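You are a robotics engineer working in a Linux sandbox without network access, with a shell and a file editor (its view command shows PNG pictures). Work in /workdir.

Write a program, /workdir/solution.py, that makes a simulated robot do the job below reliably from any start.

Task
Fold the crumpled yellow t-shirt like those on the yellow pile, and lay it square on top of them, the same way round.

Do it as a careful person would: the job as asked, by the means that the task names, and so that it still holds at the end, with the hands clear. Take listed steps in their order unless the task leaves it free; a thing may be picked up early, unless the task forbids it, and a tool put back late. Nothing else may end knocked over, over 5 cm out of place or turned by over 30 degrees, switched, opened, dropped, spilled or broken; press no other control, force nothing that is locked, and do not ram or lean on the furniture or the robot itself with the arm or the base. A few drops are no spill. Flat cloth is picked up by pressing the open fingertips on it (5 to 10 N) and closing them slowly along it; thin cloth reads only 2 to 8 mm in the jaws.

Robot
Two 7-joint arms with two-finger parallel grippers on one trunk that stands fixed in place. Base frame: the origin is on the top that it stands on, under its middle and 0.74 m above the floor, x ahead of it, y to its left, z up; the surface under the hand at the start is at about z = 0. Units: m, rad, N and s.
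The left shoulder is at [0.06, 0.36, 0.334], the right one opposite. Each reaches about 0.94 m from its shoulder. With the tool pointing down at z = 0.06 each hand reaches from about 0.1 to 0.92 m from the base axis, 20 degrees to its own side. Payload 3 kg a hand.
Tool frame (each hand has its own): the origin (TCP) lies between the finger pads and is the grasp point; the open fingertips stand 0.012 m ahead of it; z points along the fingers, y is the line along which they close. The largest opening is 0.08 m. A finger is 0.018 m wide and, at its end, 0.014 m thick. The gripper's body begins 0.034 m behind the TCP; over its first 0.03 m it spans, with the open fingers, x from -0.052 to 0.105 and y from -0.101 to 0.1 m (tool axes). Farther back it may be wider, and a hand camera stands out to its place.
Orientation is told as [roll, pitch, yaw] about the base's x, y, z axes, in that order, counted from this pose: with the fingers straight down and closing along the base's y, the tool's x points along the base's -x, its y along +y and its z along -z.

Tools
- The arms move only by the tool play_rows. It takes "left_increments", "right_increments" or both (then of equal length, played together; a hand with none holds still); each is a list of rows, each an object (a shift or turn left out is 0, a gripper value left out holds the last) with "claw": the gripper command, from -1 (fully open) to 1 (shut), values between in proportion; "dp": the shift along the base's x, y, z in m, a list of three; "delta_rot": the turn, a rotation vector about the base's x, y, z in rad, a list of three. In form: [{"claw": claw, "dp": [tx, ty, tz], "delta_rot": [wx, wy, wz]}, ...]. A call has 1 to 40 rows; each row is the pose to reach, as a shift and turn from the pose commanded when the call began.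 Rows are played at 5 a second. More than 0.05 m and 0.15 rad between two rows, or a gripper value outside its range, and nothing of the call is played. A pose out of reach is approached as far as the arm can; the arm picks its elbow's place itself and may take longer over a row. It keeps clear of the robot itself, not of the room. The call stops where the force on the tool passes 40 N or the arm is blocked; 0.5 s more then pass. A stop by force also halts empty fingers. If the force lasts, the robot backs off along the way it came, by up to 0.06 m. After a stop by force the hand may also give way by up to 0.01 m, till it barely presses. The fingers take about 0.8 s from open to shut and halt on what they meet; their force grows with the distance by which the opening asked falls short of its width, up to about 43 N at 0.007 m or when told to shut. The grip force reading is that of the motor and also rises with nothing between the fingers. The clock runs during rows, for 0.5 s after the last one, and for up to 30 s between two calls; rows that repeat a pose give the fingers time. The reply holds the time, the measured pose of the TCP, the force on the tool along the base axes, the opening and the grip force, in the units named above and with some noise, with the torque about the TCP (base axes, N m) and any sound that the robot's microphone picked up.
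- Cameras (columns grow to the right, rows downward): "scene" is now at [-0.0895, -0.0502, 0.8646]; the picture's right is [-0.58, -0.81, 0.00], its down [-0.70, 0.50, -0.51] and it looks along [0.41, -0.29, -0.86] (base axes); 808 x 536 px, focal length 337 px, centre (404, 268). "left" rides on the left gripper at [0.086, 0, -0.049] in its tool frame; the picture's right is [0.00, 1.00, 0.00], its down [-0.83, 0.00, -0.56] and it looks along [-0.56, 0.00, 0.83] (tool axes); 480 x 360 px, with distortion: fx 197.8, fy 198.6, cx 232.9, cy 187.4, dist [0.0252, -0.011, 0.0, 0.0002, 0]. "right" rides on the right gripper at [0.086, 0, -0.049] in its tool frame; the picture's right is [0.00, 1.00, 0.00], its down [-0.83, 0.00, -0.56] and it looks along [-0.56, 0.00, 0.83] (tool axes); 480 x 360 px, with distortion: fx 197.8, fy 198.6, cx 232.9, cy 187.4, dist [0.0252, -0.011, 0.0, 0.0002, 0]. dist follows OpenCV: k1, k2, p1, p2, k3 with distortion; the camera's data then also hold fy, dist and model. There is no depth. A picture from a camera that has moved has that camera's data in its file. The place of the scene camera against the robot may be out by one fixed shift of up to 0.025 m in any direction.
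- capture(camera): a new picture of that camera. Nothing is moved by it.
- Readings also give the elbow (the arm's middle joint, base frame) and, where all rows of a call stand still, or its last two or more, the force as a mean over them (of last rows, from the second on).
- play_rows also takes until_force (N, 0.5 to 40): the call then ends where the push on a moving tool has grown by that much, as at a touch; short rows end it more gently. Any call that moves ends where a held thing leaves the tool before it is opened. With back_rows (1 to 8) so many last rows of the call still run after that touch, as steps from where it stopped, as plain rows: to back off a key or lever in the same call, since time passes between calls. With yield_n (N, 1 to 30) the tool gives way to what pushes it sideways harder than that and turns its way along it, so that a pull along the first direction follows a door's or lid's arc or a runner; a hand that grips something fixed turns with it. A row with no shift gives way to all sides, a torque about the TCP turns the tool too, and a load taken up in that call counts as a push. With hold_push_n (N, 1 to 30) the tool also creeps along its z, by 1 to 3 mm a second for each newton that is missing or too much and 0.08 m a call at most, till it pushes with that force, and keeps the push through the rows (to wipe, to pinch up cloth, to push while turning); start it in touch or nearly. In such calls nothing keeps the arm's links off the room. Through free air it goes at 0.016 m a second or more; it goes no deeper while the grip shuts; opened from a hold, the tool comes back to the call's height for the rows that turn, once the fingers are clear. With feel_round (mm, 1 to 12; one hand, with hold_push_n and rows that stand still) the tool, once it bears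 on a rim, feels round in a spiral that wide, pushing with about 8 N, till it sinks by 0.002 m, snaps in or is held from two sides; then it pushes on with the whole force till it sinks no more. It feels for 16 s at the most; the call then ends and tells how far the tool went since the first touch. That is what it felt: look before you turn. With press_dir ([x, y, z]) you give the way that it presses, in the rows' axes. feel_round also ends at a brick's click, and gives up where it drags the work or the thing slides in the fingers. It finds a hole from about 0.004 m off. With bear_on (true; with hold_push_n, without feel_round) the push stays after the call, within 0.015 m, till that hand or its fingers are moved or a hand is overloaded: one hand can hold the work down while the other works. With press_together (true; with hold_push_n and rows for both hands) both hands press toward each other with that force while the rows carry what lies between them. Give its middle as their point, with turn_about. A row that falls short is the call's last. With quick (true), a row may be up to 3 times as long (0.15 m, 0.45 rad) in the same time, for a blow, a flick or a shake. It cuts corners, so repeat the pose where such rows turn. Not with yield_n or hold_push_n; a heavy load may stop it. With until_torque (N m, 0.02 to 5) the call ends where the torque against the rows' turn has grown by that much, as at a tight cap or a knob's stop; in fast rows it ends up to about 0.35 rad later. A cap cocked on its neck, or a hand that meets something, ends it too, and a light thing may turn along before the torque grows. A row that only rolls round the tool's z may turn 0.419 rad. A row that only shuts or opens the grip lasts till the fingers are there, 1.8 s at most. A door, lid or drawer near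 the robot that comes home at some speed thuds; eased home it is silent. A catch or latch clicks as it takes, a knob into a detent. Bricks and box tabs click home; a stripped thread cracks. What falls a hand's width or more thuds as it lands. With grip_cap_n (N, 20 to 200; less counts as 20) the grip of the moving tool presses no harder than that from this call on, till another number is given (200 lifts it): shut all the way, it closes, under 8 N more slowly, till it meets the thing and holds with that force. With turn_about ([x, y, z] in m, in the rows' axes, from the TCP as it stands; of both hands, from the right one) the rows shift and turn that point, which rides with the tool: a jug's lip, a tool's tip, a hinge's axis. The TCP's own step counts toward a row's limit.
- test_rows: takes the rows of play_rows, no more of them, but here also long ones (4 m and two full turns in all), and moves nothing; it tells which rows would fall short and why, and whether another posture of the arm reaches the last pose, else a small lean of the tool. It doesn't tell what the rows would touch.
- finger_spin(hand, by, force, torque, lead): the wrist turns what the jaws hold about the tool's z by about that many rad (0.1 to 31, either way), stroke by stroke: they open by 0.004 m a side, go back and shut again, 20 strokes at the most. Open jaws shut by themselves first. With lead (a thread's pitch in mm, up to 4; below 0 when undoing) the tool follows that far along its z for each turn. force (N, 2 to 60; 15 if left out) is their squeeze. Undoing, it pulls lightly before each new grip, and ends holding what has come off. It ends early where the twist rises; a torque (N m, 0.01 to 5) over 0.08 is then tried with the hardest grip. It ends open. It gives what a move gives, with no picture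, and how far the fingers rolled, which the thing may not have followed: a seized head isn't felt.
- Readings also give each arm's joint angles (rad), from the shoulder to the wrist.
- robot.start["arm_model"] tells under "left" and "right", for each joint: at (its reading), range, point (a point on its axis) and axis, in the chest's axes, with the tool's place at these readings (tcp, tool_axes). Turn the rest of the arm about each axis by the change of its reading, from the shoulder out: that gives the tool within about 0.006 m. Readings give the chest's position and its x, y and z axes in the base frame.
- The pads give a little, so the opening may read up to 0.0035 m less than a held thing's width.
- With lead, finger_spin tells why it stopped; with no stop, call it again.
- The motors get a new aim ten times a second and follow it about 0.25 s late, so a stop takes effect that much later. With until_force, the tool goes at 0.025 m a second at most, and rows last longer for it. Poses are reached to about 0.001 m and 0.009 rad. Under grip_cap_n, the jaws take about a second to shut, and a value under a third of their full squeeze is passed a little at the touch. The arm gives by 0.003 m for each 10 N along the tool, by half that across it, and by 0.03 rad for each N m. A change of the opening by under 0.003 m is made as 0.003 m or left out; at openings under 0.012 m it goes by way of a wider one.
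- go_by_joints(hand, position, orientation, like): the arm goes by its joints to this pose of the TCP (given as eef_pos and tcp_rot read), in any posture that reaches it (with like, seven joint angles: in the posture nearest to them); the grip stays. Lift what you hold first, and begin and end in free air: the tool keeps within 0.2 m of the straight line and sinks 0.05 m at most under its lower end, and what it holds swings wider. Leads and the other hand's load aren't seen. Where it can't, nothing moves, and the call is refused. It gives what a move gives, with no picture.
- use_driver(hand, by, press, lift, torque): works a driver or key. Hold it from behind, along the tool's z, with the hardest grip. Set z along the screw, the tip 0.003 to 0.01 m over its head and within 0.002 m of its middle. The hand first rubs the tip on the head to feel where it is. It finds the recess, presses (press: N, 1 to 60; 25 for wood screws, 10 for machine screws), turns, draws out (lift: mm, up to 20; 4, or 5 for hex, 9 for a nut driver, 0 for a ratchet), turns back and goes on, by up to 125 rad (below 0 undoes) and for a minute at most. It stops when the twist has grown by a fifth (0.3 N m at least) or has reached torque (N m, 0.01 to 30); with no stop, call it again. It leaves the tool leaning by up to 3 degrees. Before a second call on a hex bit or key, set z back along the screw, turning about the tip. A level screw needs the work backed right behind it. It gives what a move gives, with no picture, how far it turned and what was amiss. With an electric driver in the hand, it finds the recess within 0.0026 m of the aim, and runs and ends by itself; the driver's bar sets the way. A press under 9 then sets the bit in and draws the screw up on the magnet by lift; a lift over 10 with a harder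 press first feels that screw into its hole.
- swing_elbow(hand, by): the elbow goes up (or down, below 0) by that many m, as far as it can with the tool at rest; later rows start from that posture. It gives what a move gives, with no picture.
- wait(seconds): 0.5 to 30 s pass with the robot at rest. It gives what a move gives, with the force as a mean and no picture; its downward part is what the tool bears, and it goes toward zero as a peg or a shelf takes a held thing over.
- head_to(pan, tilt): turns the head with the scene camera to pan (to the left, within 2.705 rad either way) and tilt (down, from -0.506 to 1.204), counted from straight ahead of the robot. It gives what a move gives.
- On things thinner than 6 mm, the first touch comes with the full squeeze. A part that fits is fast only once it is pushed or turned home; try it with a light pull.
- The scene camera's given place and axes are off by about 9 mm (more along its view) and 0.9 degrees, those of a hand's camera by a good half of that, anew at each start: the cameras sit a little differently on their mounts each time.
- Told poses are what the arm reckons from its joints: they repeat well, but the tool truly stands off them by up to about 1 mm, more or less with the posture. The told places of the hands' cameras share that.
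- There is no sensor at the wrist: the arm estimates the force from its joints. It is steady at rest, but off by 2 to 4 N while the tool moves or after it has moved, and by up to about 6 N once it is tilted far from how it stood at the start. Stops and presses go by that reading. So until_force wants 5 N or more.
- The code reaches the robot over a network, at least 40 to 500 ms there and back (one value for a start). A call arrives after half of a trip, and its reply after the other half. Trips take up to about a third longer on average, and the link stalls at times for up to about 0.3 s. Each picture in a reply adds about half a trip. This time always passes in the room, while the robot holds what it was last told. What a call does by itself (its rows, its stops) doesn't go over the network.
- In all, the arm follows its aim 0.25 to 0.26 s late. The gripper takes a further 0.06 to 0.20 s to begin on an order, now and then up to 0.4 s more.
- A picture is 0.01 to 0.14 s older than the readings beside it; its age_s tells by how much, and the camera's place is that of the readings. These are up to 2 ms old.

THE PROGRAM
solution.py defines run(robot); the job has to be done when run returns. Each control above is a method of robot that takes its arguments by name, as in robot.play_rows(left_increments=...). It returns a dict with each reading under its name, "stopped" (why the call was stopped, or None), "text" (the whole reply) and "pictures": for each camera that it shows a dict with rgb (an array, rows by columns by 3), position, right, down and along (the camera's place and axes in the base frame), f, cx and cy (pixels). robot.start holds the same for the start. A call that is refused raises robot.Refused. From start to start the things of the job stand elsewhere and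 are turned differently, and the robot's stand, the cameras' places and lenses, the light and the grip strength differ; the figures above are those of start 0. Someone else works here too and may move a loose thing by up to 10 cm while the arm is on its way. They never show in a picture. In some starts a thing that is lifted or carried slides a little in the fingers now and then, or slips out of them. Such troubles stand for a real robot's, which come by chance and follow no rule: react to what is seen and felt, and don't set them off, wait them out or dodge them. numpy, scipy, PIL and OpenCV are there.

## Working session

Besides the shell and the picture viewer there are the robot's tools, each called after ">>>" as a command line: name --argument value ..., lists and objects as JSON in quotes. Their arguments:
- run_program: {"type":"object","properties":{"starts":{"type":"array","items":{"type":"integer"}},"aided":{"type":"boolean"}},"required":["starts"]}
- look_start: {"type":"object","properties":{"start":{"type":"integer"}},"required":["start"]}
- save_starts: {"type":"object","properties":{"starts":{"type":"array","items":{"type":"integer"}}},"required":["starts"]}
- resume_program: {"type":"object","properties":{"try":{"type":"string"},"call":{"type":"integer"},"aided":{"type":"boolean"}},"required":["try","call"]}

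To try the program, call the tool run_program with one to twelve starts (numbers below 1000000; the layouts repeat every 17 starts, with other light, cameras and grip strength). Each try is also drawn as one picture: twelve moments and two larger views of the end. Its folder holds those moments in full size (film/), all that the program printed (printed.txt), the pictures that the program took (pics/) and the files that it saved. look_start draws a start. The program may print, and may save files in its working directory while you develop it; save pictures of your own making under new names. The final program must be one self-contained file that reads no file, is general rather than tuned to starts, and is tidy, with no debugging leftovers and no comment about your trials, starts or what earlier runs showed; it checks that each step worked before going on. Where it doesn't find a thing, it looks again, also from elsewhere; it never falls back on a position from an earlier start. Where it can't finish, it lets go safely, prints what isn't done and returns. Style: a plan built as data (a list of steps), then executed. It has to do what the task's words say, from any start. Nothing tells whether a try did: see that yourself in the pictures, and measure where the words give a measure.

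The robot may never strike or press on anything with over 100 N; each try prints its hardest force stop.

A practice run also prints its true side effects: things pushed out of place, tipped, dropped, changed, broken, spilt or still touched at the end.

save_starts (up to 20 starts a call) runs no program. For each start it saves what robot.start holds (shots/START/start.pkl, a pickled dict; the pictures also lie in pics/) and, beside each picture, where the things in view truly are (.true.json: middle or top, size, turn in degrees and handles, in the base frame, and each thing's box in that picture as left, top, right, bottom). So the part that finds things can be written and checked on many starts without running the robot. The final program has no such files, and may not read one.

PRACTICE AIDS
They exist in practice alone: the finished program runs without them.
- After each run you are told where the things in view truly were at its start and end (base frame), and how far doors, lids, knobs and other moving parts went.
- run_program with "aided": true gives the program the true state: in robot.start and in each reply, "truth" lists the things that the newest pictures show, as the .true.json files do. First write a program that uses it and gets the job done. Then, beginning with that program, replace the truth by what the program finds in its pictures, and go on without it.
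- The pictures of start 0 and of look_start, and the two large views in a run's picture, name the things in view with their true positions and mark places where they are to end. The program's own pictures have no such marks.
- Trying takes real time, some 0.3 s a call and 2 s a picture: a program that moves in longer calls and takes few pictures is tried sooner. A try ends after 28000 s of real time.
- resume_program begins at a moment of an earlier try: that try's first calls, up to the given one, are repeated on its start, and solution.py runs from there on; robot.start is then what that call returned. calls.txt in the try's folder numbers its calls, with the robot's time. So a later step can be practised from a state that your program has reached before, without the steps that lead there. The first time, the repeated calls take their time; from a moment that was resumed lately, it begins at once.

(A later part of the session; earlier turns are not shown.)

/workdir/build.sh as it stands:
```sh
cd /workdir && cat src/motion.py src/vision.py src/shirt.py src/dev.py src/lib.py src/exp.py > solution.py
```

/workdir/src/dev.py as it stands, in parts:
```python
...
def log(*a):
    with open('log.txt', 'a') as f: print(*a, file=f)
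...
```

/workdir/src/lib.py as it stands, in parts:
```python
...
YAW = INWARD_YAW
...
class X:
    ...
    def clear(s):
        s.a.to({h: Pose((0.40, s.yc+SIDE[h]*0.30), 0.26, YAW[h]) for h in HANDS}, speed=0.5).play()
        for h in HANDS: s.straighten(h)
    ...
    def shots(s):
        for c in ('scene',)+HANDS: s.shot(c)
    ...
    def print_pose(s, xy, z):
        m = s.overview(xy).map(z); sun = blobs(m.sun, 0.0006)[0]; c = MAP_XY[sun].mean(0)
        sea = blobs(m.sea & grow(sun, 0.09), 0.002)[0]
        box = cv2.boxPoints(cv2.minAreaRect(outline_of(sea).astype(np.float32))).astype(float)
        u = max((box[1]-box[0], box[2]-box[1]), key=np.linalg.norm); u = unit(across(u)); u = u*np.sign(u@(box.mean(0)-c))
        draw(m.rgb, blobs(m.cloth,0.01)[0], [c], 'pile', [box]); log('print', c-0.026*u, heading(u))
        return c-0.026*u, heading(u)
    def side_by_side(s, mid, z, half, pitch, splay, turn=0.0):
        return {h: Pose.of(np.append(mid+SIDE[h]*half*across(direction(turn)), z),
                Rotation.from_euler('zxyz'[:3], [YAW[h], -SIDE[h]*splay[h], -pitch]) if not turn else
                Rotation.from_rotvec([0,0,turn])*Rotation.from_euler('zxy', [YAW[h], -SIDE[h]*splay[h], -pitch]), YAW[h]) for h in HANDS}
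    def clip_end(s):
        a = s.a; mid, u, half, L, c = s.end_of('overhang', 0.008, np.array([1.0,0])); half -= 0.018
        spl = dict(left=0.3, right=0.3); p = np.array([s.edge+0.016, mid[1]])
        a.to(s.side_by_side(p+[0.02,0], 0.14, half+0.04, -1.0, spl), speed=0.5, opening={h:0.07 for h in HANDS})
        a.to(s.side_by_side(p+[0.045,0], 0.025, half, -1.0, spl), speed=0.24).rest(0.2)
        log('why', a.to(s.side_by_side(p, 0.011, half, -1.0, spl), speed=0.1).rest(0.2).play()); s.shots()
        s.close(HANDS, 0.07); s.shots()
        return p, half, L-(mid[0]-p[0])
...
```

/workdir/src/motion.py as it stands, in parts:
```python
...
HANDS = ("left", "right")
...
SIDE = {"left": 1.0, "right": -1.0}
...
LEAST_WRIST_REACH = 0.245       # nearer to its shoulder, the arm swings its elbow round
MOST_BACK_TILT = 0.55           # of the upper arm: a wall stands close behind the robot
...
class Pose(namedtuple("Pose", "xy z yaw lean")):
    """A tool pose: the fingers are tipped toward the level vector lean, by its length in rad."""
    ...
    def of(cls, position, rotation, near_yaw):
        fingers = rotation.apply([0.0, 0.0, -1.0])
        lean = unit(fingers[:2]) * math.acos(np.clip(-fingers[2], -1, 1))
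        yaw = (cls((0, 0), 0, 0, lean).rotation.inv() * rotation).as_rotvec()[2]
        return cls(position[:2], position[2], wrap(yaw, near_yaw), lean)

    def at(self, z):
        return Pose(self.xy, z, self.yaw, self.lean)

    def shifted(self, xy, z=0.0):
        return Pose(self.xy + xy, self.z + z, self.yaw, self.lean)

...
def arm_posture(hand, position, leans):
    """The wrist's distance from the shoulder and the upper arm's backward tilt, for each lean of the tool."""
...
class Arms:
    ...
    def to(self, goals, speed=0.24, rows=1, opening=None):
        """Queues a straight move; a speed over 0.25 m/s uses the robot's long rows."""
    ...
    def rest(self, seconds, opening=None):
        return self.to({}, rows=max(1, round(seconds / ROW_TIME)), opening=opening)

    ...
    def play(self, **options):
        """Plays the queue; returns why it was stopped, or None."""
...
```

```bash
cd /workdir; cat src/shirt.py src/dev.py; cat tools/show.py tools/dbg.py tools/lg.sh
```

```text
# ---------------------------------------------------------------- the shirt's cut

# Points of the flat shirt are (down from the neck line, across from the middle), in m.
HALF_CUT = [(0.010, 0.0), (0.0, 0.054), (0.055, 0.155), (0.115, 0.250), (0.197, 0.203), (0.182, 0.158), (0.420, 0.152)]
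CUT = np.array(HALF_CUT + [(down, -side) for down, side in HALF_CUT[:0:-1]])
CUT_LOW, CUT_CELL = np.array([-0.2, -0.45]), 0.001


def cut_distances():
    inside = np.zeros((820, 900), np.uint8)
    cv2.fillPoly(inside, [np.round((CUT - CUT_LOW) / CUT_CELL)[:, ::-1].astype(np.int32)], 1)
    return CUT_CELL * (ndimage.distance_transform_edt(1 - inside) - ndimage.distance_transform_edt(inside))


CUT_DISTANCE = cut_distances()


def outside_cut(points):
    """How far points of the shirt's plane lie outside its outline; below 0 inside."""
    cells = np.moveaxis((points - CUT_LOW) / CUT_CELL, -1, 0)
    return ndimage.map_coordinates(CUT_DISTANCE, cells, order=1, mode="nearest")


def along_outline(polygon, step):
    ends = np.roll(polygon, -1, axis=0)
    return np.vstack([np.linspace(a, b, max(1, round(np.linalg.norm(b - a) / step)), endpoint=False)
                      for a, b in zip(polygon, ends)])


class Drape:
    """The shirt lying doubled: its crease as (x, y, heading) on the table and as (down, across, heading) in the cut.

    On the table the cloth lies to the left of the crease."""

    def __init__(self, values):
        self.values = np.asarray(values, float)
        self.table_axes, self.cut_axes = (np.array([direction(angle), across(direction(angle))]) for angle in self.values[2::3])

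    def in_crease(self, points):
        """Points of the cut as (along the crease, to its left)."""
        return (np.asarray(points) - self.values[3:5]) @ self.cut_axes.T

    def on_table(self, points):
        local = self.in_crease(points)
        return self.values[:2] + np.stack([local[..., 0], np.abs(local[..., 1])], -1) @ self.table_axes

    def in_cut(self, xy, half):
        return self.values[3:5] + ((xy - self.values[:2]) @ self.table_axes.T * [1.0, half]) @ self.cut_axes

    def outside(self, xy):
        within = np.minimum(outside_cut(self.in_cut(xy, 1.0)), outside_cut(self.in_cut(xy, -1.0)))
        return np.maximum(within, (self.values[:2] - xy) @ self.table_axes[1])


def fit_drape(cloth, bare, ends):
    """The drape with its crease near two points that best explains cloth and bare table, and its mean error in m."""
    middle, along, span = (ends[0] + ends[1]) / 2, unit(ends[0] - ends[1]), np.linalg.norm(ends[0] - ends[1])
    along = along * np.sign((MAP_XY[cloth].mean(0) - middle) @ across(along))
    rim = MAP_XY[cloth & ~shrink(cloth, CELL) & grow(bare, 0.008)]
    known = ((cloth | bare) & grow(cloth, 0.12))[::4, ::4]
    xy, covered = MAP_XY[::4, ::4][known], cloth[::4, ::4][known]

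    def drape_for(values):
        return Drape([*(middle + values[0] * across(along)), heading(along) + values[1], *values[2:]])

    def mismatch(values):
        return np.count_nonzero((drape_for(values).outside(xy) < 0) != covered)

    def gaps(values):
        drape = drape_for(values)
        outside = drape.outside(xy)
        return np.concatenate([drape.outside(rim), np.where((outside < 0) != covered, outside, 0.0)])

    edge = along_outline(CUT, 0.02)
    guesses = [np.array([0.0, 0.0, *((a + b) / 2), heading(a - b) + turn])
               for a in edge[edge[:, 1] >= 0] for b in edge for turn in (0.0, math.pi)
               if -0.005 < np.linalg.norm(a - b) - span < 0.06]
    if not guesses or len(rim) < 50:
        return None, math.inf
    best = min((optimize.least_squares(gaps, guess, loss="soft_l1", f_scale=0.004, x_scale=[1, 5, 1, 1, 5], max_nfev=25)
                for guess in sorted(guesses, key=mismatch)[:8]), key=lambda result: result.cost)
    return drape_for(best.x), float(np.abs(best.fun).sum() / len(rim))


import os, re, pickle
START = int(re.search(r'start(\d+)', os.getcwd()).group(1)) if 'start' in os.getcwd() else -1
def log(*a):
    with open('log.txt', 'a') as f: print(*a, file=f)
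class Log:
    """development wrapper"""
    def __init__(self, robot):
        self._r = robot; self.start = robot.start; self.Refused = robot.Refused; self.t0 = time.time(); self.n = 0
        self.truth = robot.start.get('truth')
    def shirt(self):
        return [t for t in self.truth if 'own_corners' in t][0]
    def __getattr__(self, name):
        f = getattr(self._r, name)
        def g(**kw):
            res = f(**kw); self.n += 1
            s = f"#{self.n} {name} {kw.get('camera','')} real {time.time()-self.t0:.0f} clock {res.get('clock')} {res.get('stopped') or ''}"
            if 'clock' in res:
                for h in HANDS:
                    if name != 'play_rows' or h + '_increments' in kw:
                        s += f"\n      {h[0]} {res[h+'_eef_pos']} {res[h+'_tcp_rot']} F{res[h+'_ft_force']} w{res[h+'_width']} g{res[h+'_gripper_force']}"
                        s += f"\n        q{h[0]} {res[h+'_joint angles']}"
                extra = [l for l in res['text'].split('\n') if not l.startswith(('left', 'right', 'chest', 'clock', 'head'))]
                if extra: s += '\n      ' + str(extra)
            if res.get('truth'):
                if any('own_corners' in t for t in res['truth']):
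                    self.truth = res['truth']; t = self.shirt()
                    if 'clock' in res: s += f"\n      T {t['own_corners']} neck {t['neck']} open {t['lies_open']} top {t['top_z']}"
            log(s)
            return res
        return g
_dbg = [0]
def draw(rgb, mask=None, pts=(), name='', lines=()):
    im = np.clip(rgb, 0, 255).astype(np.uint8)[..., ::-1].copy()
    if mask is not None:
        im[mask & ~shrink(mask, CELL)] = (255, 0, 255)
    for l in lines:
        cv2.polylines(im, [np.round((np.asarray(l) - MAP_LOW) / CELL)[:, ::-1].astype(np.int32)], True, (0, 255, 0), 1)
    for p in pts:
        cv2.circle(im, tuple(int(v) for v in ((np.asarray(p) - MAP_LOW) / CELL)[::-1]), 3, (0, 0, 255), -1)
    im = im[::-1, ::-1].copy()
    cv2.putText(im, f'{START}/{_dbg[0]} {name}', (200, 14), 0, .5, (0, 255, 255))
    cv2.imwrite(f'dbg{_dbg[0]:02d}.png', im); _dbg[0] += 1
import sys,glob,re
sys.path.insert(0,'/workdir/tools')
from vis import *
run=sorted(glob.glob(f'/workdir/runs/{int(sys.argv[1]):03d}_*'))[0]
fs=sorted(glob.glob(run+'/pics/*.png'))
lo=int(sys.argv[2]) if len(sys.argv)>2 else 1; hi=int(sys.argv[3]) if len(sys.argv)>3 else 9999
fs=[f for f in fs if lo<=int(f.split('/')[-1][:3])<=hi]
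ims=[]
for f in fs:
    im=cv2.imread(f)
    im=im[90:390,200:600] if "scene" in f else im; im=cv2.resize(im,(480,360),interpolation=cv2.INTER_AREA if 'scene' in f else cv2.INTER_CUBIC)
    cv2.putText(im,f.split('/')[-1],(5,20),0,.6,(0,255,255),2); ims.append(im)
cv2.imwrite('/workdir/pics/o.png',tile(ims,4)); print([f.split('/')[-1] for f in fs])
import sys,glob
sys.path.insert(0,'/workdir/tools')
from vis import *
import re
n=int(sys.argv[1]); only=[int(x) for x in sys.argv[2].split(',')] if len(sys.argv)>2 and sys.argv[2]!='-' else None
lo=int(sys.argv[3]) if len(sys.argv)>3 else 0; hi=int(sys.argv[4]) if len(sys.argv)>4 else 999
runs=sorted(glob.glob(f'/workdir/runs/{n:03d}_*'),key=lambda r:int(re.search(r'start(\d+)',r).group(1)))
ims=[]
for r in runs:
    if only and int(re.search(r'start(\d+)',r).group(1)) not in only: continue
    fs=sorted(glob.glob(r+'/dbg*.png'))[lo:hi]
    for f in fs:
        im=cv2.imread(f)
        if im.shape[1]==900:
            t=im[:20,195:575].copy(); im=im[:270,335:715].copy(); im[-20:]=t
        ims.append(im)
im=tile(ims,max(1,min(len(ims),1900//max(i.shape[1] for i in ims))))
cv2.imwrite('/workdir/pics/o.png',im)
grep -v " T \[" /workdir/runs/$1/log.txt | grep -v "  q[lr] " | grep -v "^#.*capture" | grep -v "\['stops so far[^']*'\]" | cut -c1-220
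```

>>> resume_program --try "025_start16" --call 59 --aided true

```text
start 16: the program ran to its end; ended at 132 s after 27 calls; force stops 0; side effects: none; picture: runs/026_start16/film.png
truly, at the start (base frame, m): yellow t-shirt middle [0.262, 0.241, 0.026], its own corners (two of the hem, then the upper outer ends) [[0.245, 0.25, 0.001], [0.271, 0.188, 0.001], [0.288, 0.149, 0.005], [0.207, 0.323, 0.001]], the middle of its top edge [0.247, 0.127, 0.001], 24% lying open; folded yellow t-shirt middle [0.305, 0.655, 0.031], turned 91.0 degrees; folded yellow t-shirt middle [0.295, 0.651, 0.01], turned 89.0 degrees
truly, at the end (base frame, m): yellow t-shirt middle [0.314, 0.663, 0.057], its own corners (two of the hem, then the upper outer ends) [[0.239, 0.557, 0.018], [0.222, 0.714, 0.046], [0.271, 0.626, 0.051], [0.289, 0.706, 0.067]], the middle of its top edge [0.209, 0.64, 0.043], 29% lying open; folded yellow t-shirt middle [0.305, 0.655, 0.031], turned 91.0 degrees; folded yellow t-shirt middle [0.295, 0.651, 0.01], turned 89.0 degrees
```

```bash
cd /workdir; python3 tools/show.py 26; sh tools/lg.sh 026_start16
```

```text
['079_scene.png', '084_left.png', '086_scene.png', '087_left.png', '088_right.png', '090_scene.png', '091_left.png', '092_right.png', '094_scene.png', '095_left.png', '096_right.png', '098_scene.png', '099_left.png', '100_right.png', '102_left.png', '105_left.png', '107_left.png']
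bundle [0.29513451 0.04504377] 0.21913154501002677 0.19050000000000006 [ 0.29022304 -0.04865168]
#2 play_rows  real 6 clock 101.3 
      l [0.2957, 0.0452, 0.0355] [-0.002, 0.008, -1.568] F[-0.5, -1.0, 0.4] w0.0799 g0.1
#3 play_rows  real 14 clock 102.8 stopped in row 3 (left hand): the force on the tool changed by as much as was asked; the commanded pose now lies on the row's line, as far along as the tool got
      l [0.296, 0.0445, 0.0241] [0.0, 0.009, -1.569] F[-1.3, -0.4, 4.0] w0.0796 g0.0
      ['stops so far: 1, the hardest at 40 N', "stopped in row 3 (left hand): the force on the tool changed by as much as was asked; the commanded pose now lies on the row's line, as far along as the tool got"]
#4 play_rows  real 35 clock 108.3 
      l [0.5194, 0.221, 0.2989] [0.002, 0.546, 0.007] F[-2.7, 0.8, 0.2] w0.0799 g0.0
#6 play_rows  real 41 clock 112.2 
      l [0.5191, 0.2242, 0.01] [0.997, -0.005, 1.573] F[-5.6, 3.7, 1.3] w0.0697 g0.1
      r [0.3607, -0.1001, 0.2002] [-0.002, -0.496, 1.566] F[0.7, -0.8, -0.1] w0.0299 g0.1
#10 play_rows  real 57 clock 114.7 
      l [0.5193, 0.2237, 0.0124] [1.004, -0.003, 1.571] F[-5.6, 3.4, 11.7] w0.0092 g28.4
#14 play_rows  real 69 clock 116.3 
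      l [0.4988, 0.2239, 0.0784] [0.899, -0.005, 1.573] F[-3.4, 2.7, -0.3] w0.0086 g28.4
#18 play_rows  real 90 clock 119.8 
      l [0.4491, 0.224, 0.2511] [0.003, -0.004, 1.578] F[-0.8, -1.2, -1.7] w0.0081 g27.4
#22 play_rows  real 118 clock 124.7 
      l [0.3048, 0.5638, 0.2507] [-0.002, 0.138, 0.007] F[-1.8, 0.5, 0.2] w0.0081 g26.8
#24 play_rows  real 139 clock 128.2 
      l [0.3059, 0.7292, 0.0808] [-0.698, -0.002, 0.007] F[-1.2, -2.2, -2.2] w0.0079 g26.2
#26 play_rows  real 154 clock 131.8 
      l [0.4051, 0.6538, 0.2992] [0.0, 0.541, 0.009] F[-1.6, 2.0, 0.6] w0.0299 g0.1
```

View /workdir/pics/o.png

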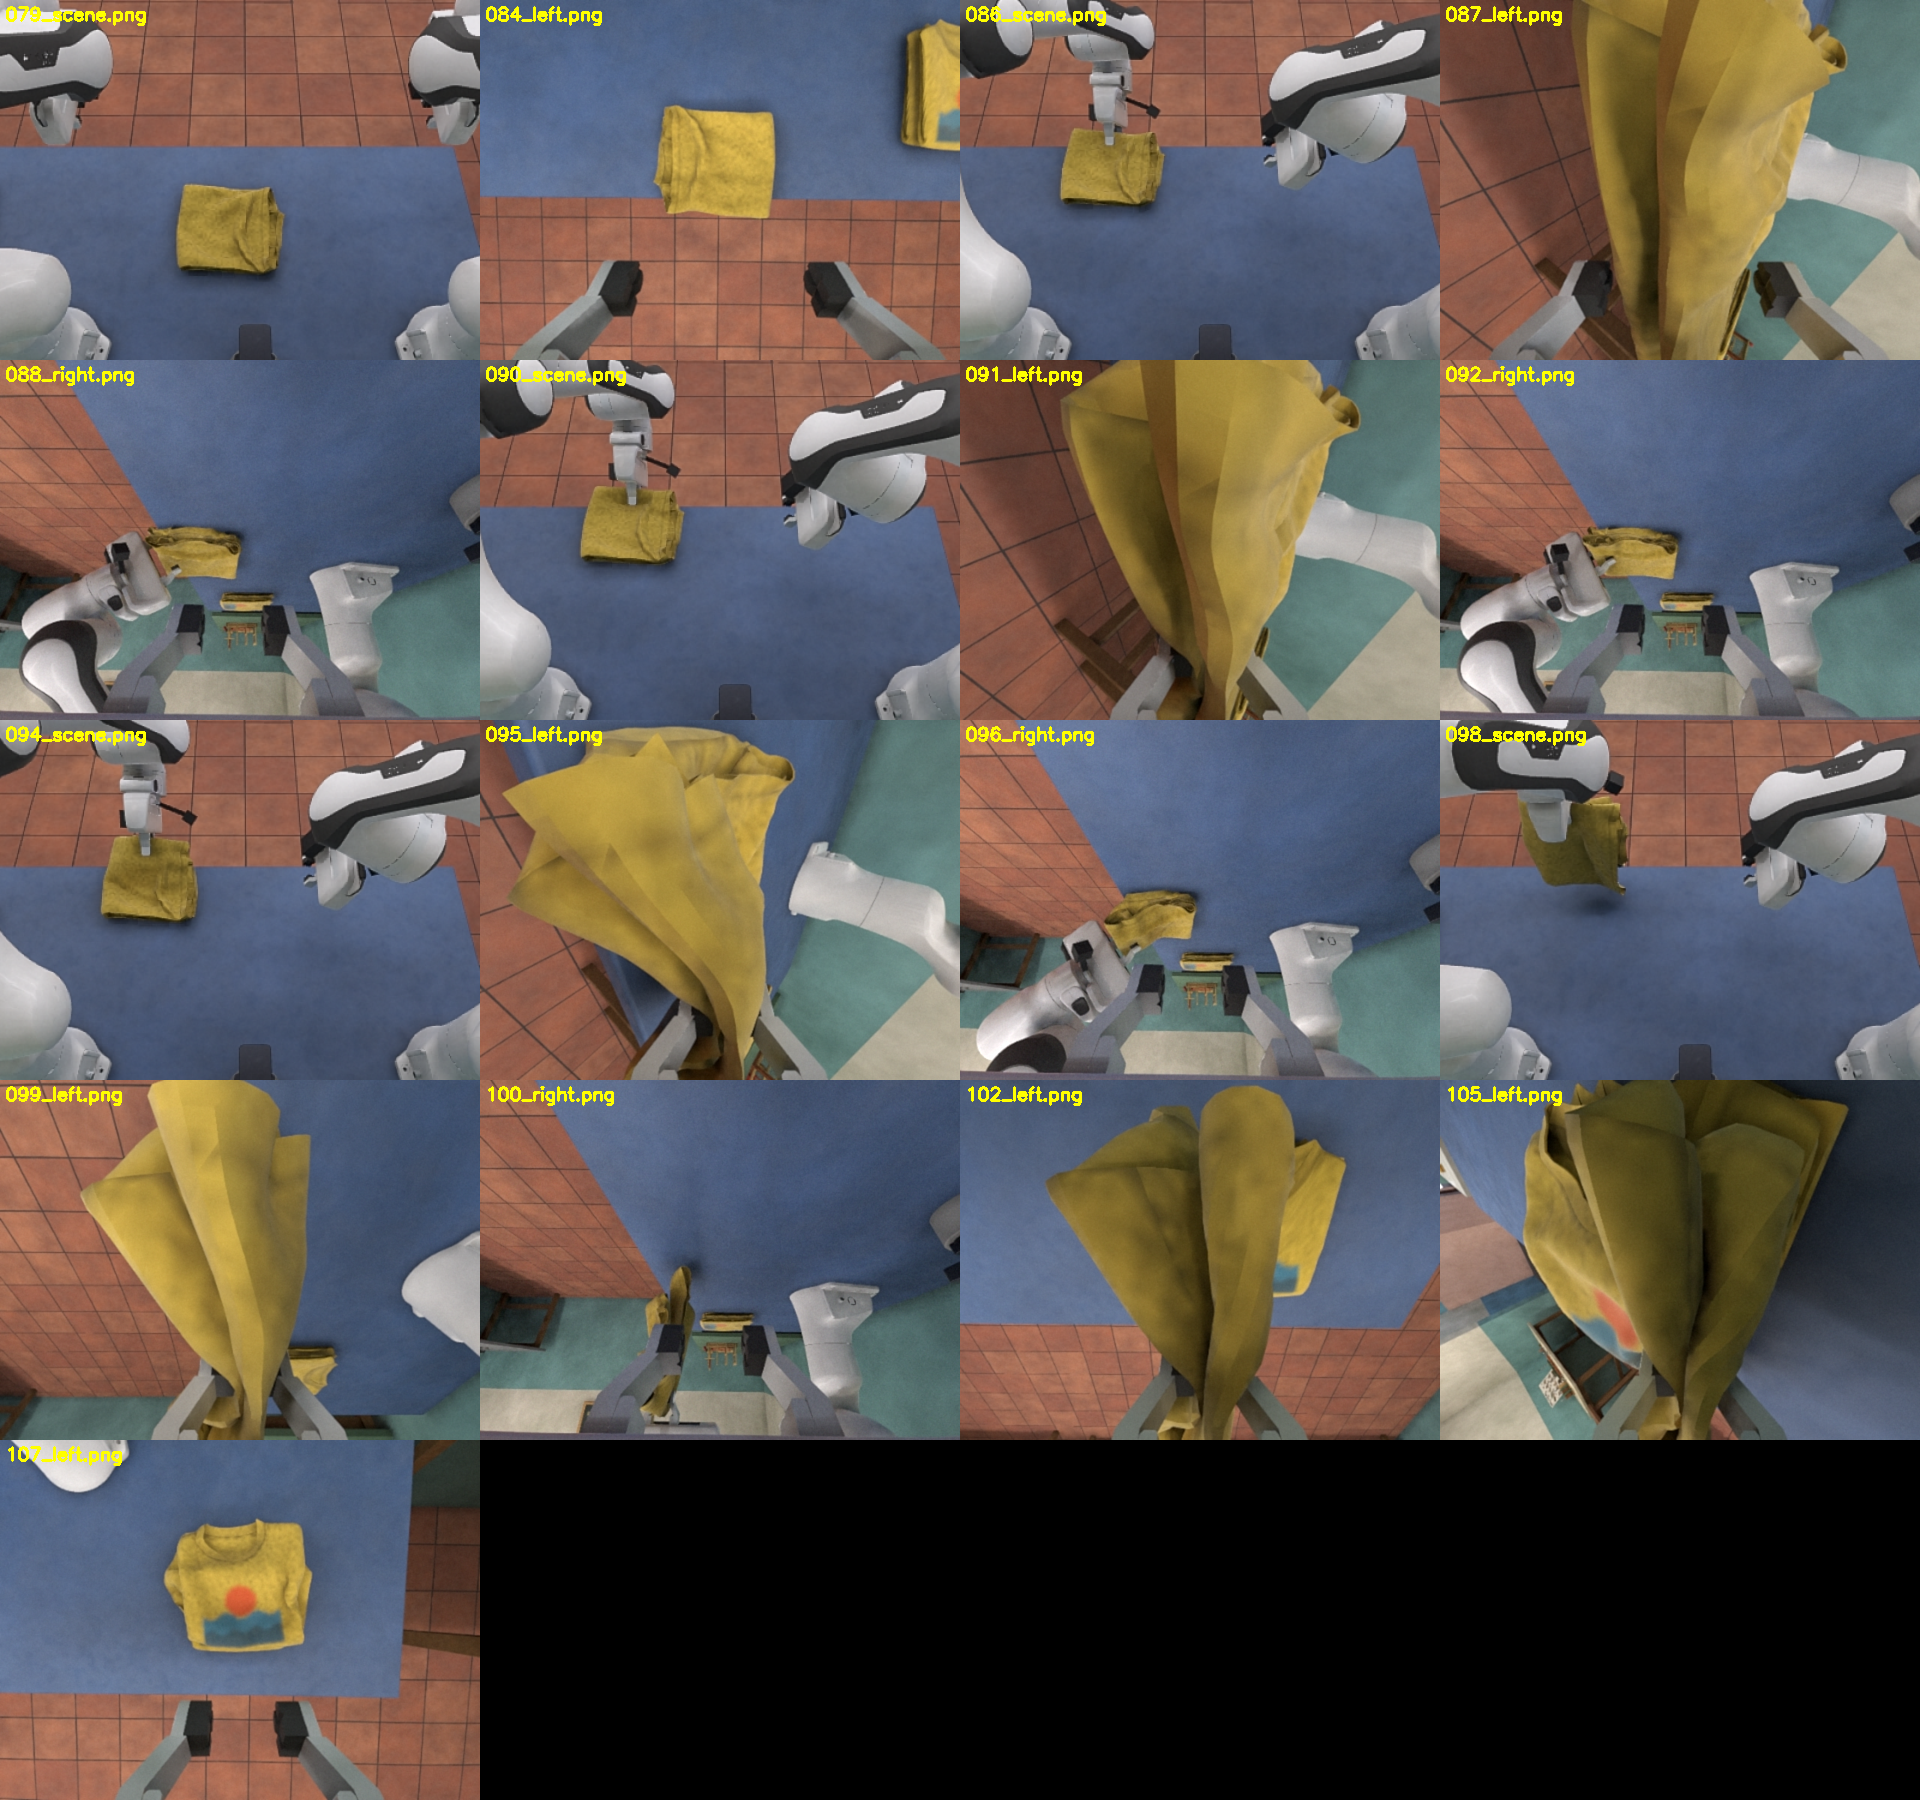

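View /workdir/runs/026_start16/film.png

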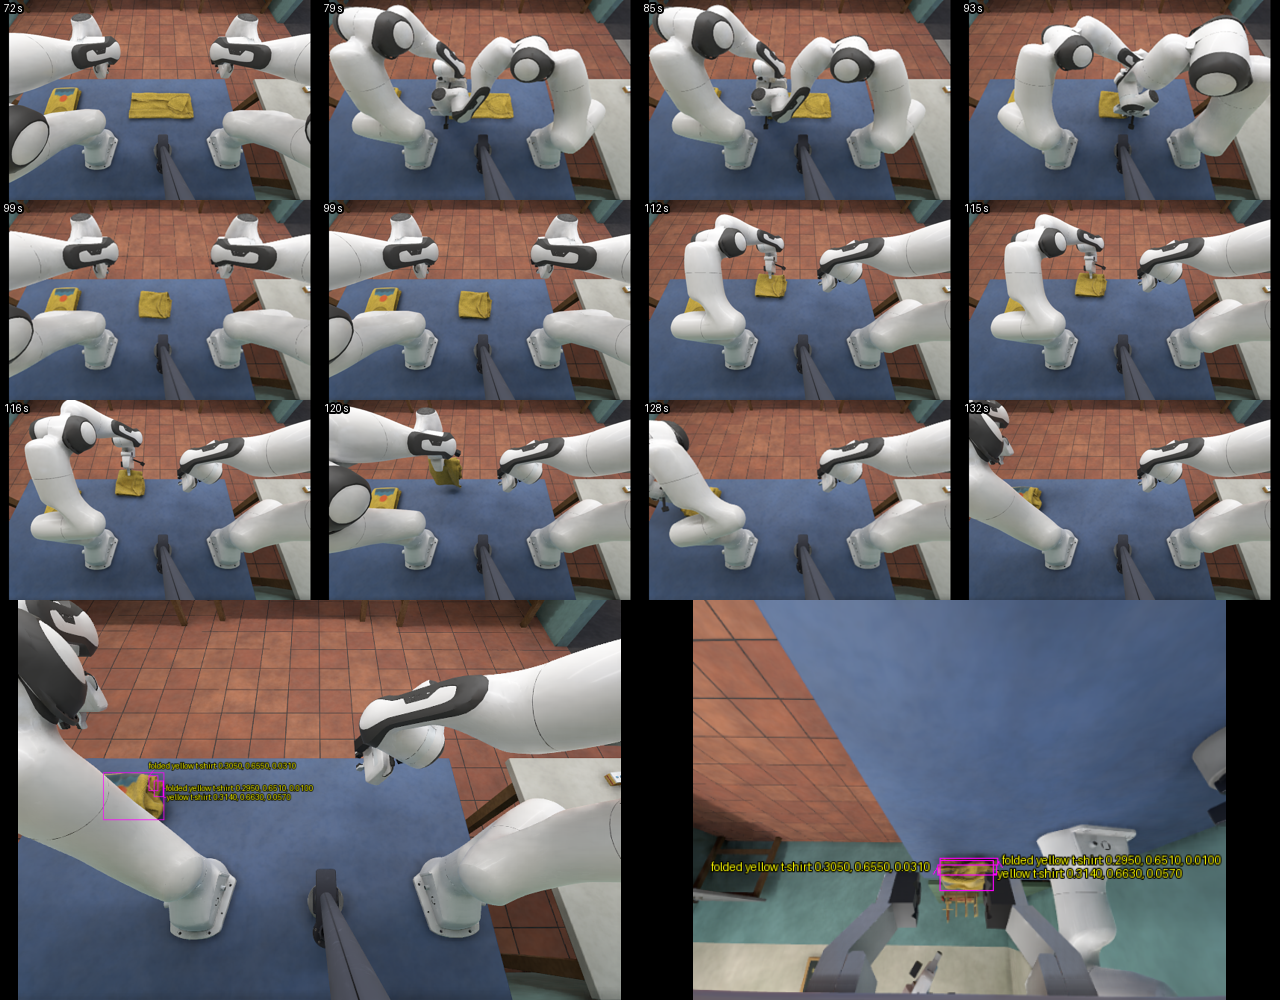

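```bash
cd /workdir; ls runs/026_start16 runs/026_start16/film; python3 -c "
import cv2
im=cv2.imread('runs/026_start16/pics/107_left.png')[60:240,180:380]
cv2.imwrite('pics/o2.png',cv2.resize(im,None,fx=5,fy=5,interpolation=cv2.INTER_CUBIC))"
```

```text
runs/026_start16:
calls.txt
dbg00.png
film
film.png
log.txt
mounts.pkl
pics
printed.txt
solution.py
survey.pkl

runs/026_start16/film:
00_72s.png
01_79s.png
02_85s.png
03_93s.png
04_99s.png
05_99s.png
06_112s.png
07_115s.png
08_116s.png
09_120s.png
10_128s.png
11_132s.png
```

View /workdir/pics/o2.png

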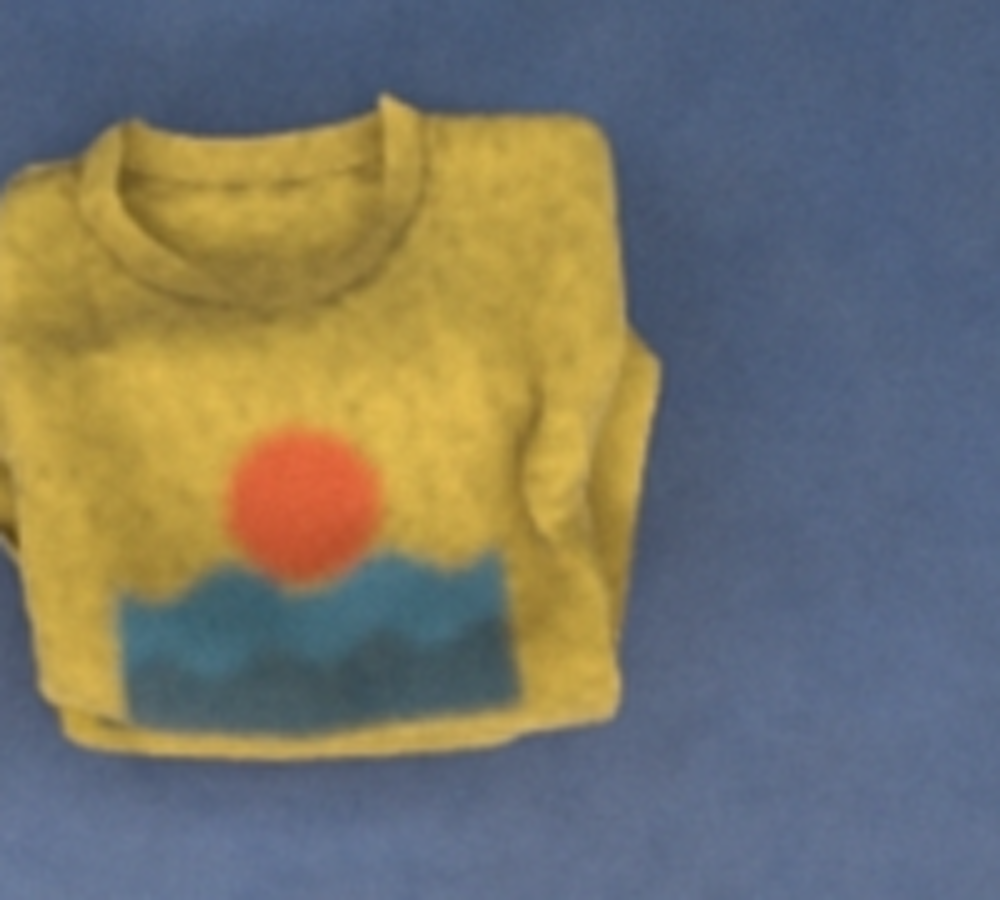

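```bash
cd /workdir; python3 -c "
import cv2,numpy as np
d='runs/026_start16/pics/'
def z(f,x0,x1,y0,y1):
    im=cv2.imread(d+f)[y0:y1,x0:x1]; return cv2.resize(im,(600,600),interpolation=cv2.INTER_CUBIC)
a=z('098_scene.png',250,370,130,250); b=z('100_right.png',130,300,170,340); c=z('096_right.png',110,260,130,280)
e=z('107_left.png',150,370,50,270); f=z('094_scene.png',260,400,160,300)
g=cv2.resize(cv2.imread('runs/026_start16/film/09_120s.png')[60:260,220:420],(600,600),interpolation=cv2.INTER_CUBIC)
cv2.imwrite('pics/o2.png',np.vstack([np.hstack([f,c,a]),np.hstack([b,g,e])]))"; grep " T \[" runs/026_start16/log.txt
```

```text
      T [[0.245, -0.047, 0.026], [0.337, -0.051, 0.014], [0.254, 0.016, 0.012], [0.343, 0.03, 0.011]] neck [0.28, -0.062, 0.002] open 0.27 top 0.042
      T [[0.246, -0.047, 0.025], [0.337, -0.051, 0.014], [0.254, 0.016, 0.009], [0.341, 0.032, 0.004]] neck [0.28, -0.063, 0.002] open 0.27 top 0.043
      T [[0.398, 0.127, 0.025], [0.489, 0.124, 0.015], [0.406, 0.19, 0.012], [0.493, 0.206, 0.009]] neck [0.432, 0.111, 0.002] open 0.27 top 0.042
      T [[0.398, 0.127, 0.025], [0.489, 0.124, 0.015], [0.406, 0.19, 0.012], [0.493, 0.206, 0.009]] neck [0.432, 0.111, 0.002] open 0.27 top 0.042
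      T [[0.403, 0.128, 0.024], [0.495, 0.125, 0.014], [0.413, 0.19, 0.012], [0.498, 0.206, 0.003]] neck [0.437, 0.113, 0.002] open 0.26 top 0.041
      T [[0.408, 0.127, 0.025], [0.495, 0.134, 0.036], [0.416, 0.19, 0.01], [0.481, 0.206, 0.062]] neck [0.445, 0.12, 0.006] open 0.23 top 0.099
      T [[0.433, 0.142, 0.022], [0.455, 0.133, 0.21], [0.448, 0.197, 0.14], [0.451, 0.207, 0.226]] neck [0.449, 0.13, 0.149] open 0.1 top 0.278
      T [[0.238, 0.552, 0.021], [0.212, 0.568, 0.216], [0.262, 0.551, 0.144], [0.284, 0.56, 0.227]] neck [0.205, 0.559, 0.155] open 0.11 top 0.276
      T [[0.239, 0.557, 0.017], [0.224, 0.708, 0.045], [0.272, 0.626, 0.052], [0.289, 0.708, 0.062]] neck [0.209, 0.638, 0.043] open 0.26 top 0.111
      T [[0.239, 0.557, 0.018], [0.222, 0.714, 0.046], [0.271, 0.626, 0.051], [0.289, 0.706, 0.067]] neck [0.209, 0.64, 0.043] open 0.29 top 0.086
```

View /workdir/pics/o2.png

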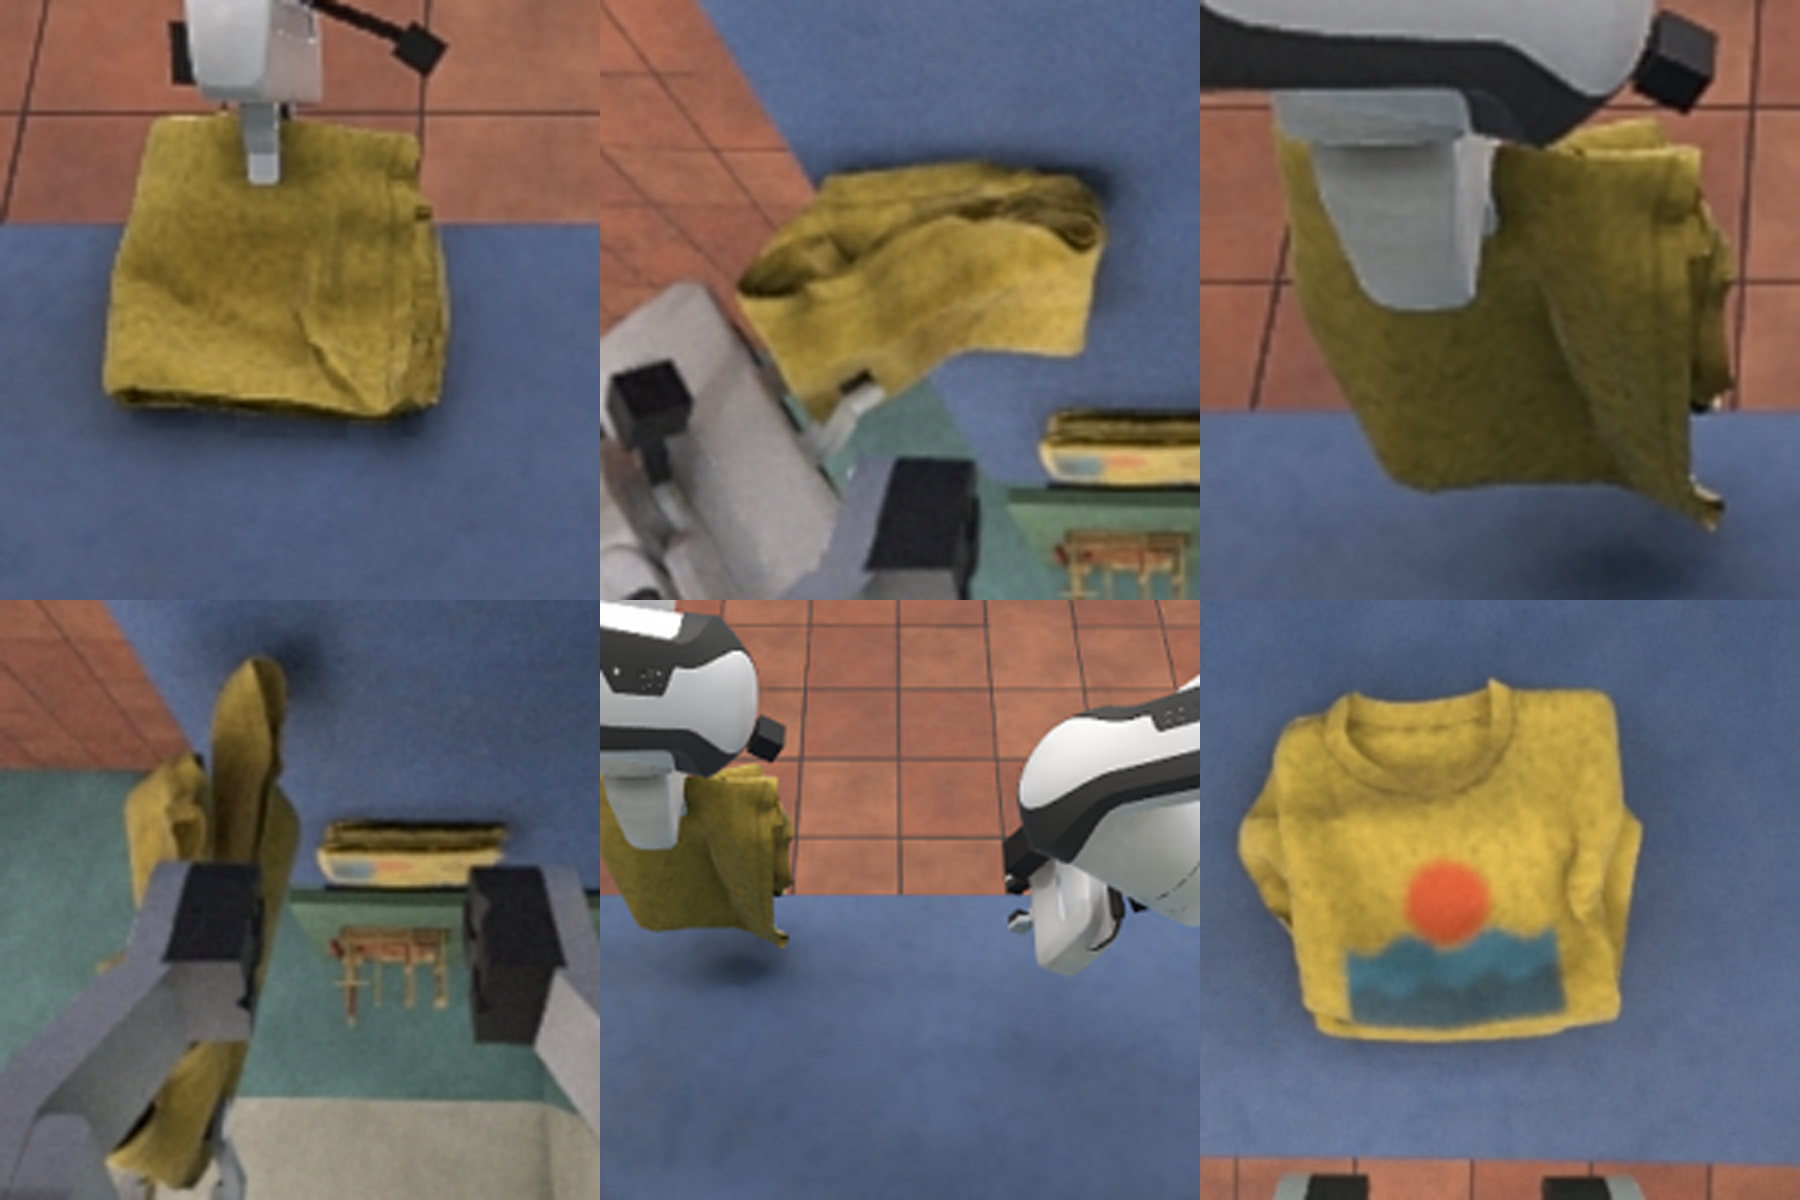

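```bash
cd /workdir; cat > src/exp.py <<'EOF'

def splayed(h, xy, z, pitch=0.0, least=0.3):
    best = None
    for splay in np.arange(least, 0.95, 0.02):
        p = Pose.of(np.append(xy, z), Rotation.from_euler('zxy', [YAW[h], -SIDE[h]*splay, -pitch]), YAW[h])
        reach, tilt = arm_posture(h, p.position, p.lean[None])
        bad = max(0, LEAST_WRIST_REACH+0.003-reach[0], reach[0]-0.70, 0.3*(tilt[0]-MOST_BACK_TILT))
        if best is None or bad < best[0]-1e-6: best = (bad, p)
    return best[1]
def duo(mid, z, half, pitch=0.0): return {h: splayed(h, mid+[0,SIDE[h]*half], z, pitch) for h in HANDS}

def run(robot):
    x = X(robot, '011_start16'); a = x.a
    c, th = x.print_pose(x.pc, 0.042)
    a.to({'left': Pose(c, 0.13, 0)}, speed=0.5, opening={'left': 0.08}).to({'left': Pose(c, 0.065, 0)}, speed=0.2).rest(0.4).play()
    a.to({'left': a.goal['left'].at(0.045)}, speed=0.05).play(until_force=5)
    a.to({'left': a.goal['left'].shifted((0,0),-0.002)}).rest(0.4).play()
    log('truth', [t for t in x.robot.truth if 'own_corners' not in t])
    a.to({'left': a.goal['left'].shifted((0,-0.2))}, speed=0.1).rest(0.2).play()
    a.to({'left': a.goal['left'].at(0.15)}, speed=0.3)
    pile, th = x.print_pose(c+[0,-0.2], 0.042)
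    log('truth', [t for t in x.robot.truth if 'own_corners' not in t])
    x.box = x.box + (pile-x.pc)
    x.clear()
    p, half, hang = x.clip_end()
    top = 0.042; half += 0.002; H = hang+top+0.035; spl = dict(left=0.3, right=0.3)
    a.to(x.side_by_side(p+[-0.02,0], 0.08, half, -0.9, spl), speed=0.15)
    a.to(x.side_by_side(p+[-0.08,0], H, half, -0.2, spl), speed=0.15).rest(0.2)
    start = pile+[0.1145,0]
    a.to(duo(np.array([0.46,0.2]), H, half), speed=0.2)
    a.to(duo(start+[0.005,0], H, half), speed=0.2).rest(1.0)
    log('why', a.play()); x.shots()
    a.to(duo(start+[0.005,0], hang+top+0.008, half), speed=0.1)
    h_end = 0.055; end = pile+[-0.1145+0.025+h_end-0.013-0.005, 0]
    for f in (0.25,0.5,0.75,1.0):
        a.to(duo(start+f*(end-start), top+h_end+0.005+(1-f)*(hang+0.003-h_end), half), speed=0.1)
        if f == 0.5: log('why', a.play()); x.shots()
    log('why', a.rest(0.2).play()); x.shots()
    log('why', a.rest(1.0, {h: 0.07 for h in HANDS}).play()); x.shots()
    a.to({h: g.shifted((0,0.05*SIDE[h]), 0.03) for h, g in a.goal.items()}, speed=0.15).play(); x.shots()
    a.to({h: g.shifted((0.05,0.0), 0.08) for h, g in a.goal.items()}, speed=0.3)
    a.to({'right': Pose((0.36, 0.1), 0.2, YAW['right'], (0,0.5))}, speed=0.5)
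    x.print_pose(pile, 0.06); x.shots()
EOF
sh build.sh; cat tools/fake.py | head -40
```

```text
# dry run of solution.py against a kinematic dummy: checks row limits and code paths
import sys,pickle,os,numpy as np,glob
sys.path.insert(0,'/workdir/tools')
from vis import load
from scipy.spatial.transform import Rotation as R
class Fake:
    class Refused(Exception): pass
    def __init__(s,run):
        n=int(run.split('start')[1]); s.start=pickle.load(open(f'/workdir/shots/{n%17}/start.pkl','rb')); s.st={k:v for k,v in s.start.items() if k!='pictures'}
        s.pics={c:[f for f in sorted(glob.glob(run+f'/pics/*_{c}.png'))[1:]] for c in('scene','left','right')}; s.st['clock']=0.
    def head_to(s,**k): return dict(s.st)
    def wait(s,**k): return dict(s.st)
    def go_by_joints(s,hand,position,orientation,like=None):
        s.st[hand+'_eef_pos']=list(position); s.st[hand+'_tcp_rot']=list(orientation); return dict(s.st)
    def capture(s,camera):
        l=s.pics[camera]; f=l.pop(0) if len(l)>1 else l[0]
        return dict(pictures={camera:load(f)},stopped=None,text='')
    def play_rows(s,quick=False,**k):
        for h in('left','right'):
            rows=k.get(h+'_increments')
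            if not rows: continue
            assert len(rows)<=40
            p=np.zeros(3); r=R.identity(); m=3 if quick else 1
            for x in rows:
                q=R.from_rotvec(x['delta_rot']); assert np.linalg.norm(x['dp']-p)<=.05*m,(h,x,p); assert (q*r.inv()).magnitude()<=.15*m,(h,x,(q*r.inv()).magnitude())
                p=np.array(x['dp']); r=q
                if 'claw' in x: s.st[h+'_width']=max(.003,.04*(1-x['claw']))
            s.st[h+'_eef_pos']=list(np.round(s.st[h+'_eef_pos']+p,6)); s.st[h+'_tcp_rot']=list(np.round((r*R.from_euler('xyz',s.st[h+'_tcp_rot'])).as_euler('xyz'),6))
            s.st[h+'_ft_force']=[0,0,max(0,(0.016-s.st[h+'_eef_pos'][2])*3000)]
            n=len(rows)
        s.st['clock']+=.2*n+.5
        return dict(s.st)
if __name__=='__main__':
    run=sys.argv[1]; d='/tmp/fake_start'+run.split('start')[1]; os.makedirs(d,exist_ok=True); os.chdir(d); os.system('rm -f *')
    import runpy; f=Fake('/workdir/runs/'+run); runpy.run_path('/workdir/solution.py')['run'](f); print('ok clock',f.st['clock'])
```

>>> resume_program --try "025_start16" --call 70 --aided true

```text
start 16: the program crashed; ended at 163 s after 40 calls; force stops 2, the hardest at 40 N; side effects: none; picture: runs/027_start16/film.png
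truly, at the start (base frame, m): yellow t-shirt middle [0.262, 0.241, 0.026], its own corners (two of the hem, then the upper outer ends) [[0.245, 0.25, 0.001], [0.271, 0.188, 0.001], [0.288, 0.149, 0.005], [0.207, 0.323, 0.001]], the middle of its top edge [0.247, 0.127, 0.001], 24% lying open; folded yellow t-shirt middle [0.305, 0.655, 0.031], turned 91.0 degrees; folded yellow t-shirt middle [0.295, 0.651, 0.01], turned 89.0 degrees
truly, at the end (base frame, m): yellow t-shirt middle [0.367, 0.586, 0.056], its own corners (two of the hem, then the upper outer ends) [[0.327, 0.464, 0.013], [0.284, 0.576, 0.055], [0.343, 0.562, 0.059], [0.367, 0.634, 0.08]], the middle of its top edge [0.414, 0.563, 0.065], 21% lying open; folded yellow t-shirt middle [0.312, 0.643, 0.031], turned 91.0 degrees; folded yellow t-shirt middle [0.297, 0.647, 0.01], turned 89.0 degrees
Traceback (most recent call last):
  File "solution.py", line 839, in run
    x.print_pose(pile, 0.06); x.shots()
    ~~~~~~~~~~~~^^^^^^^^^^^^
  File "solution.py", line 759, in print_pose
    m = s.overview(xy).map(z); sun = blobs(m.sun, 0.0006)[0]; c = MAP_XY[sun].mean(0)
                                     ~~~~~~~~~~~~~~~~~~~~^^^
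IndexError: list index out of range
```

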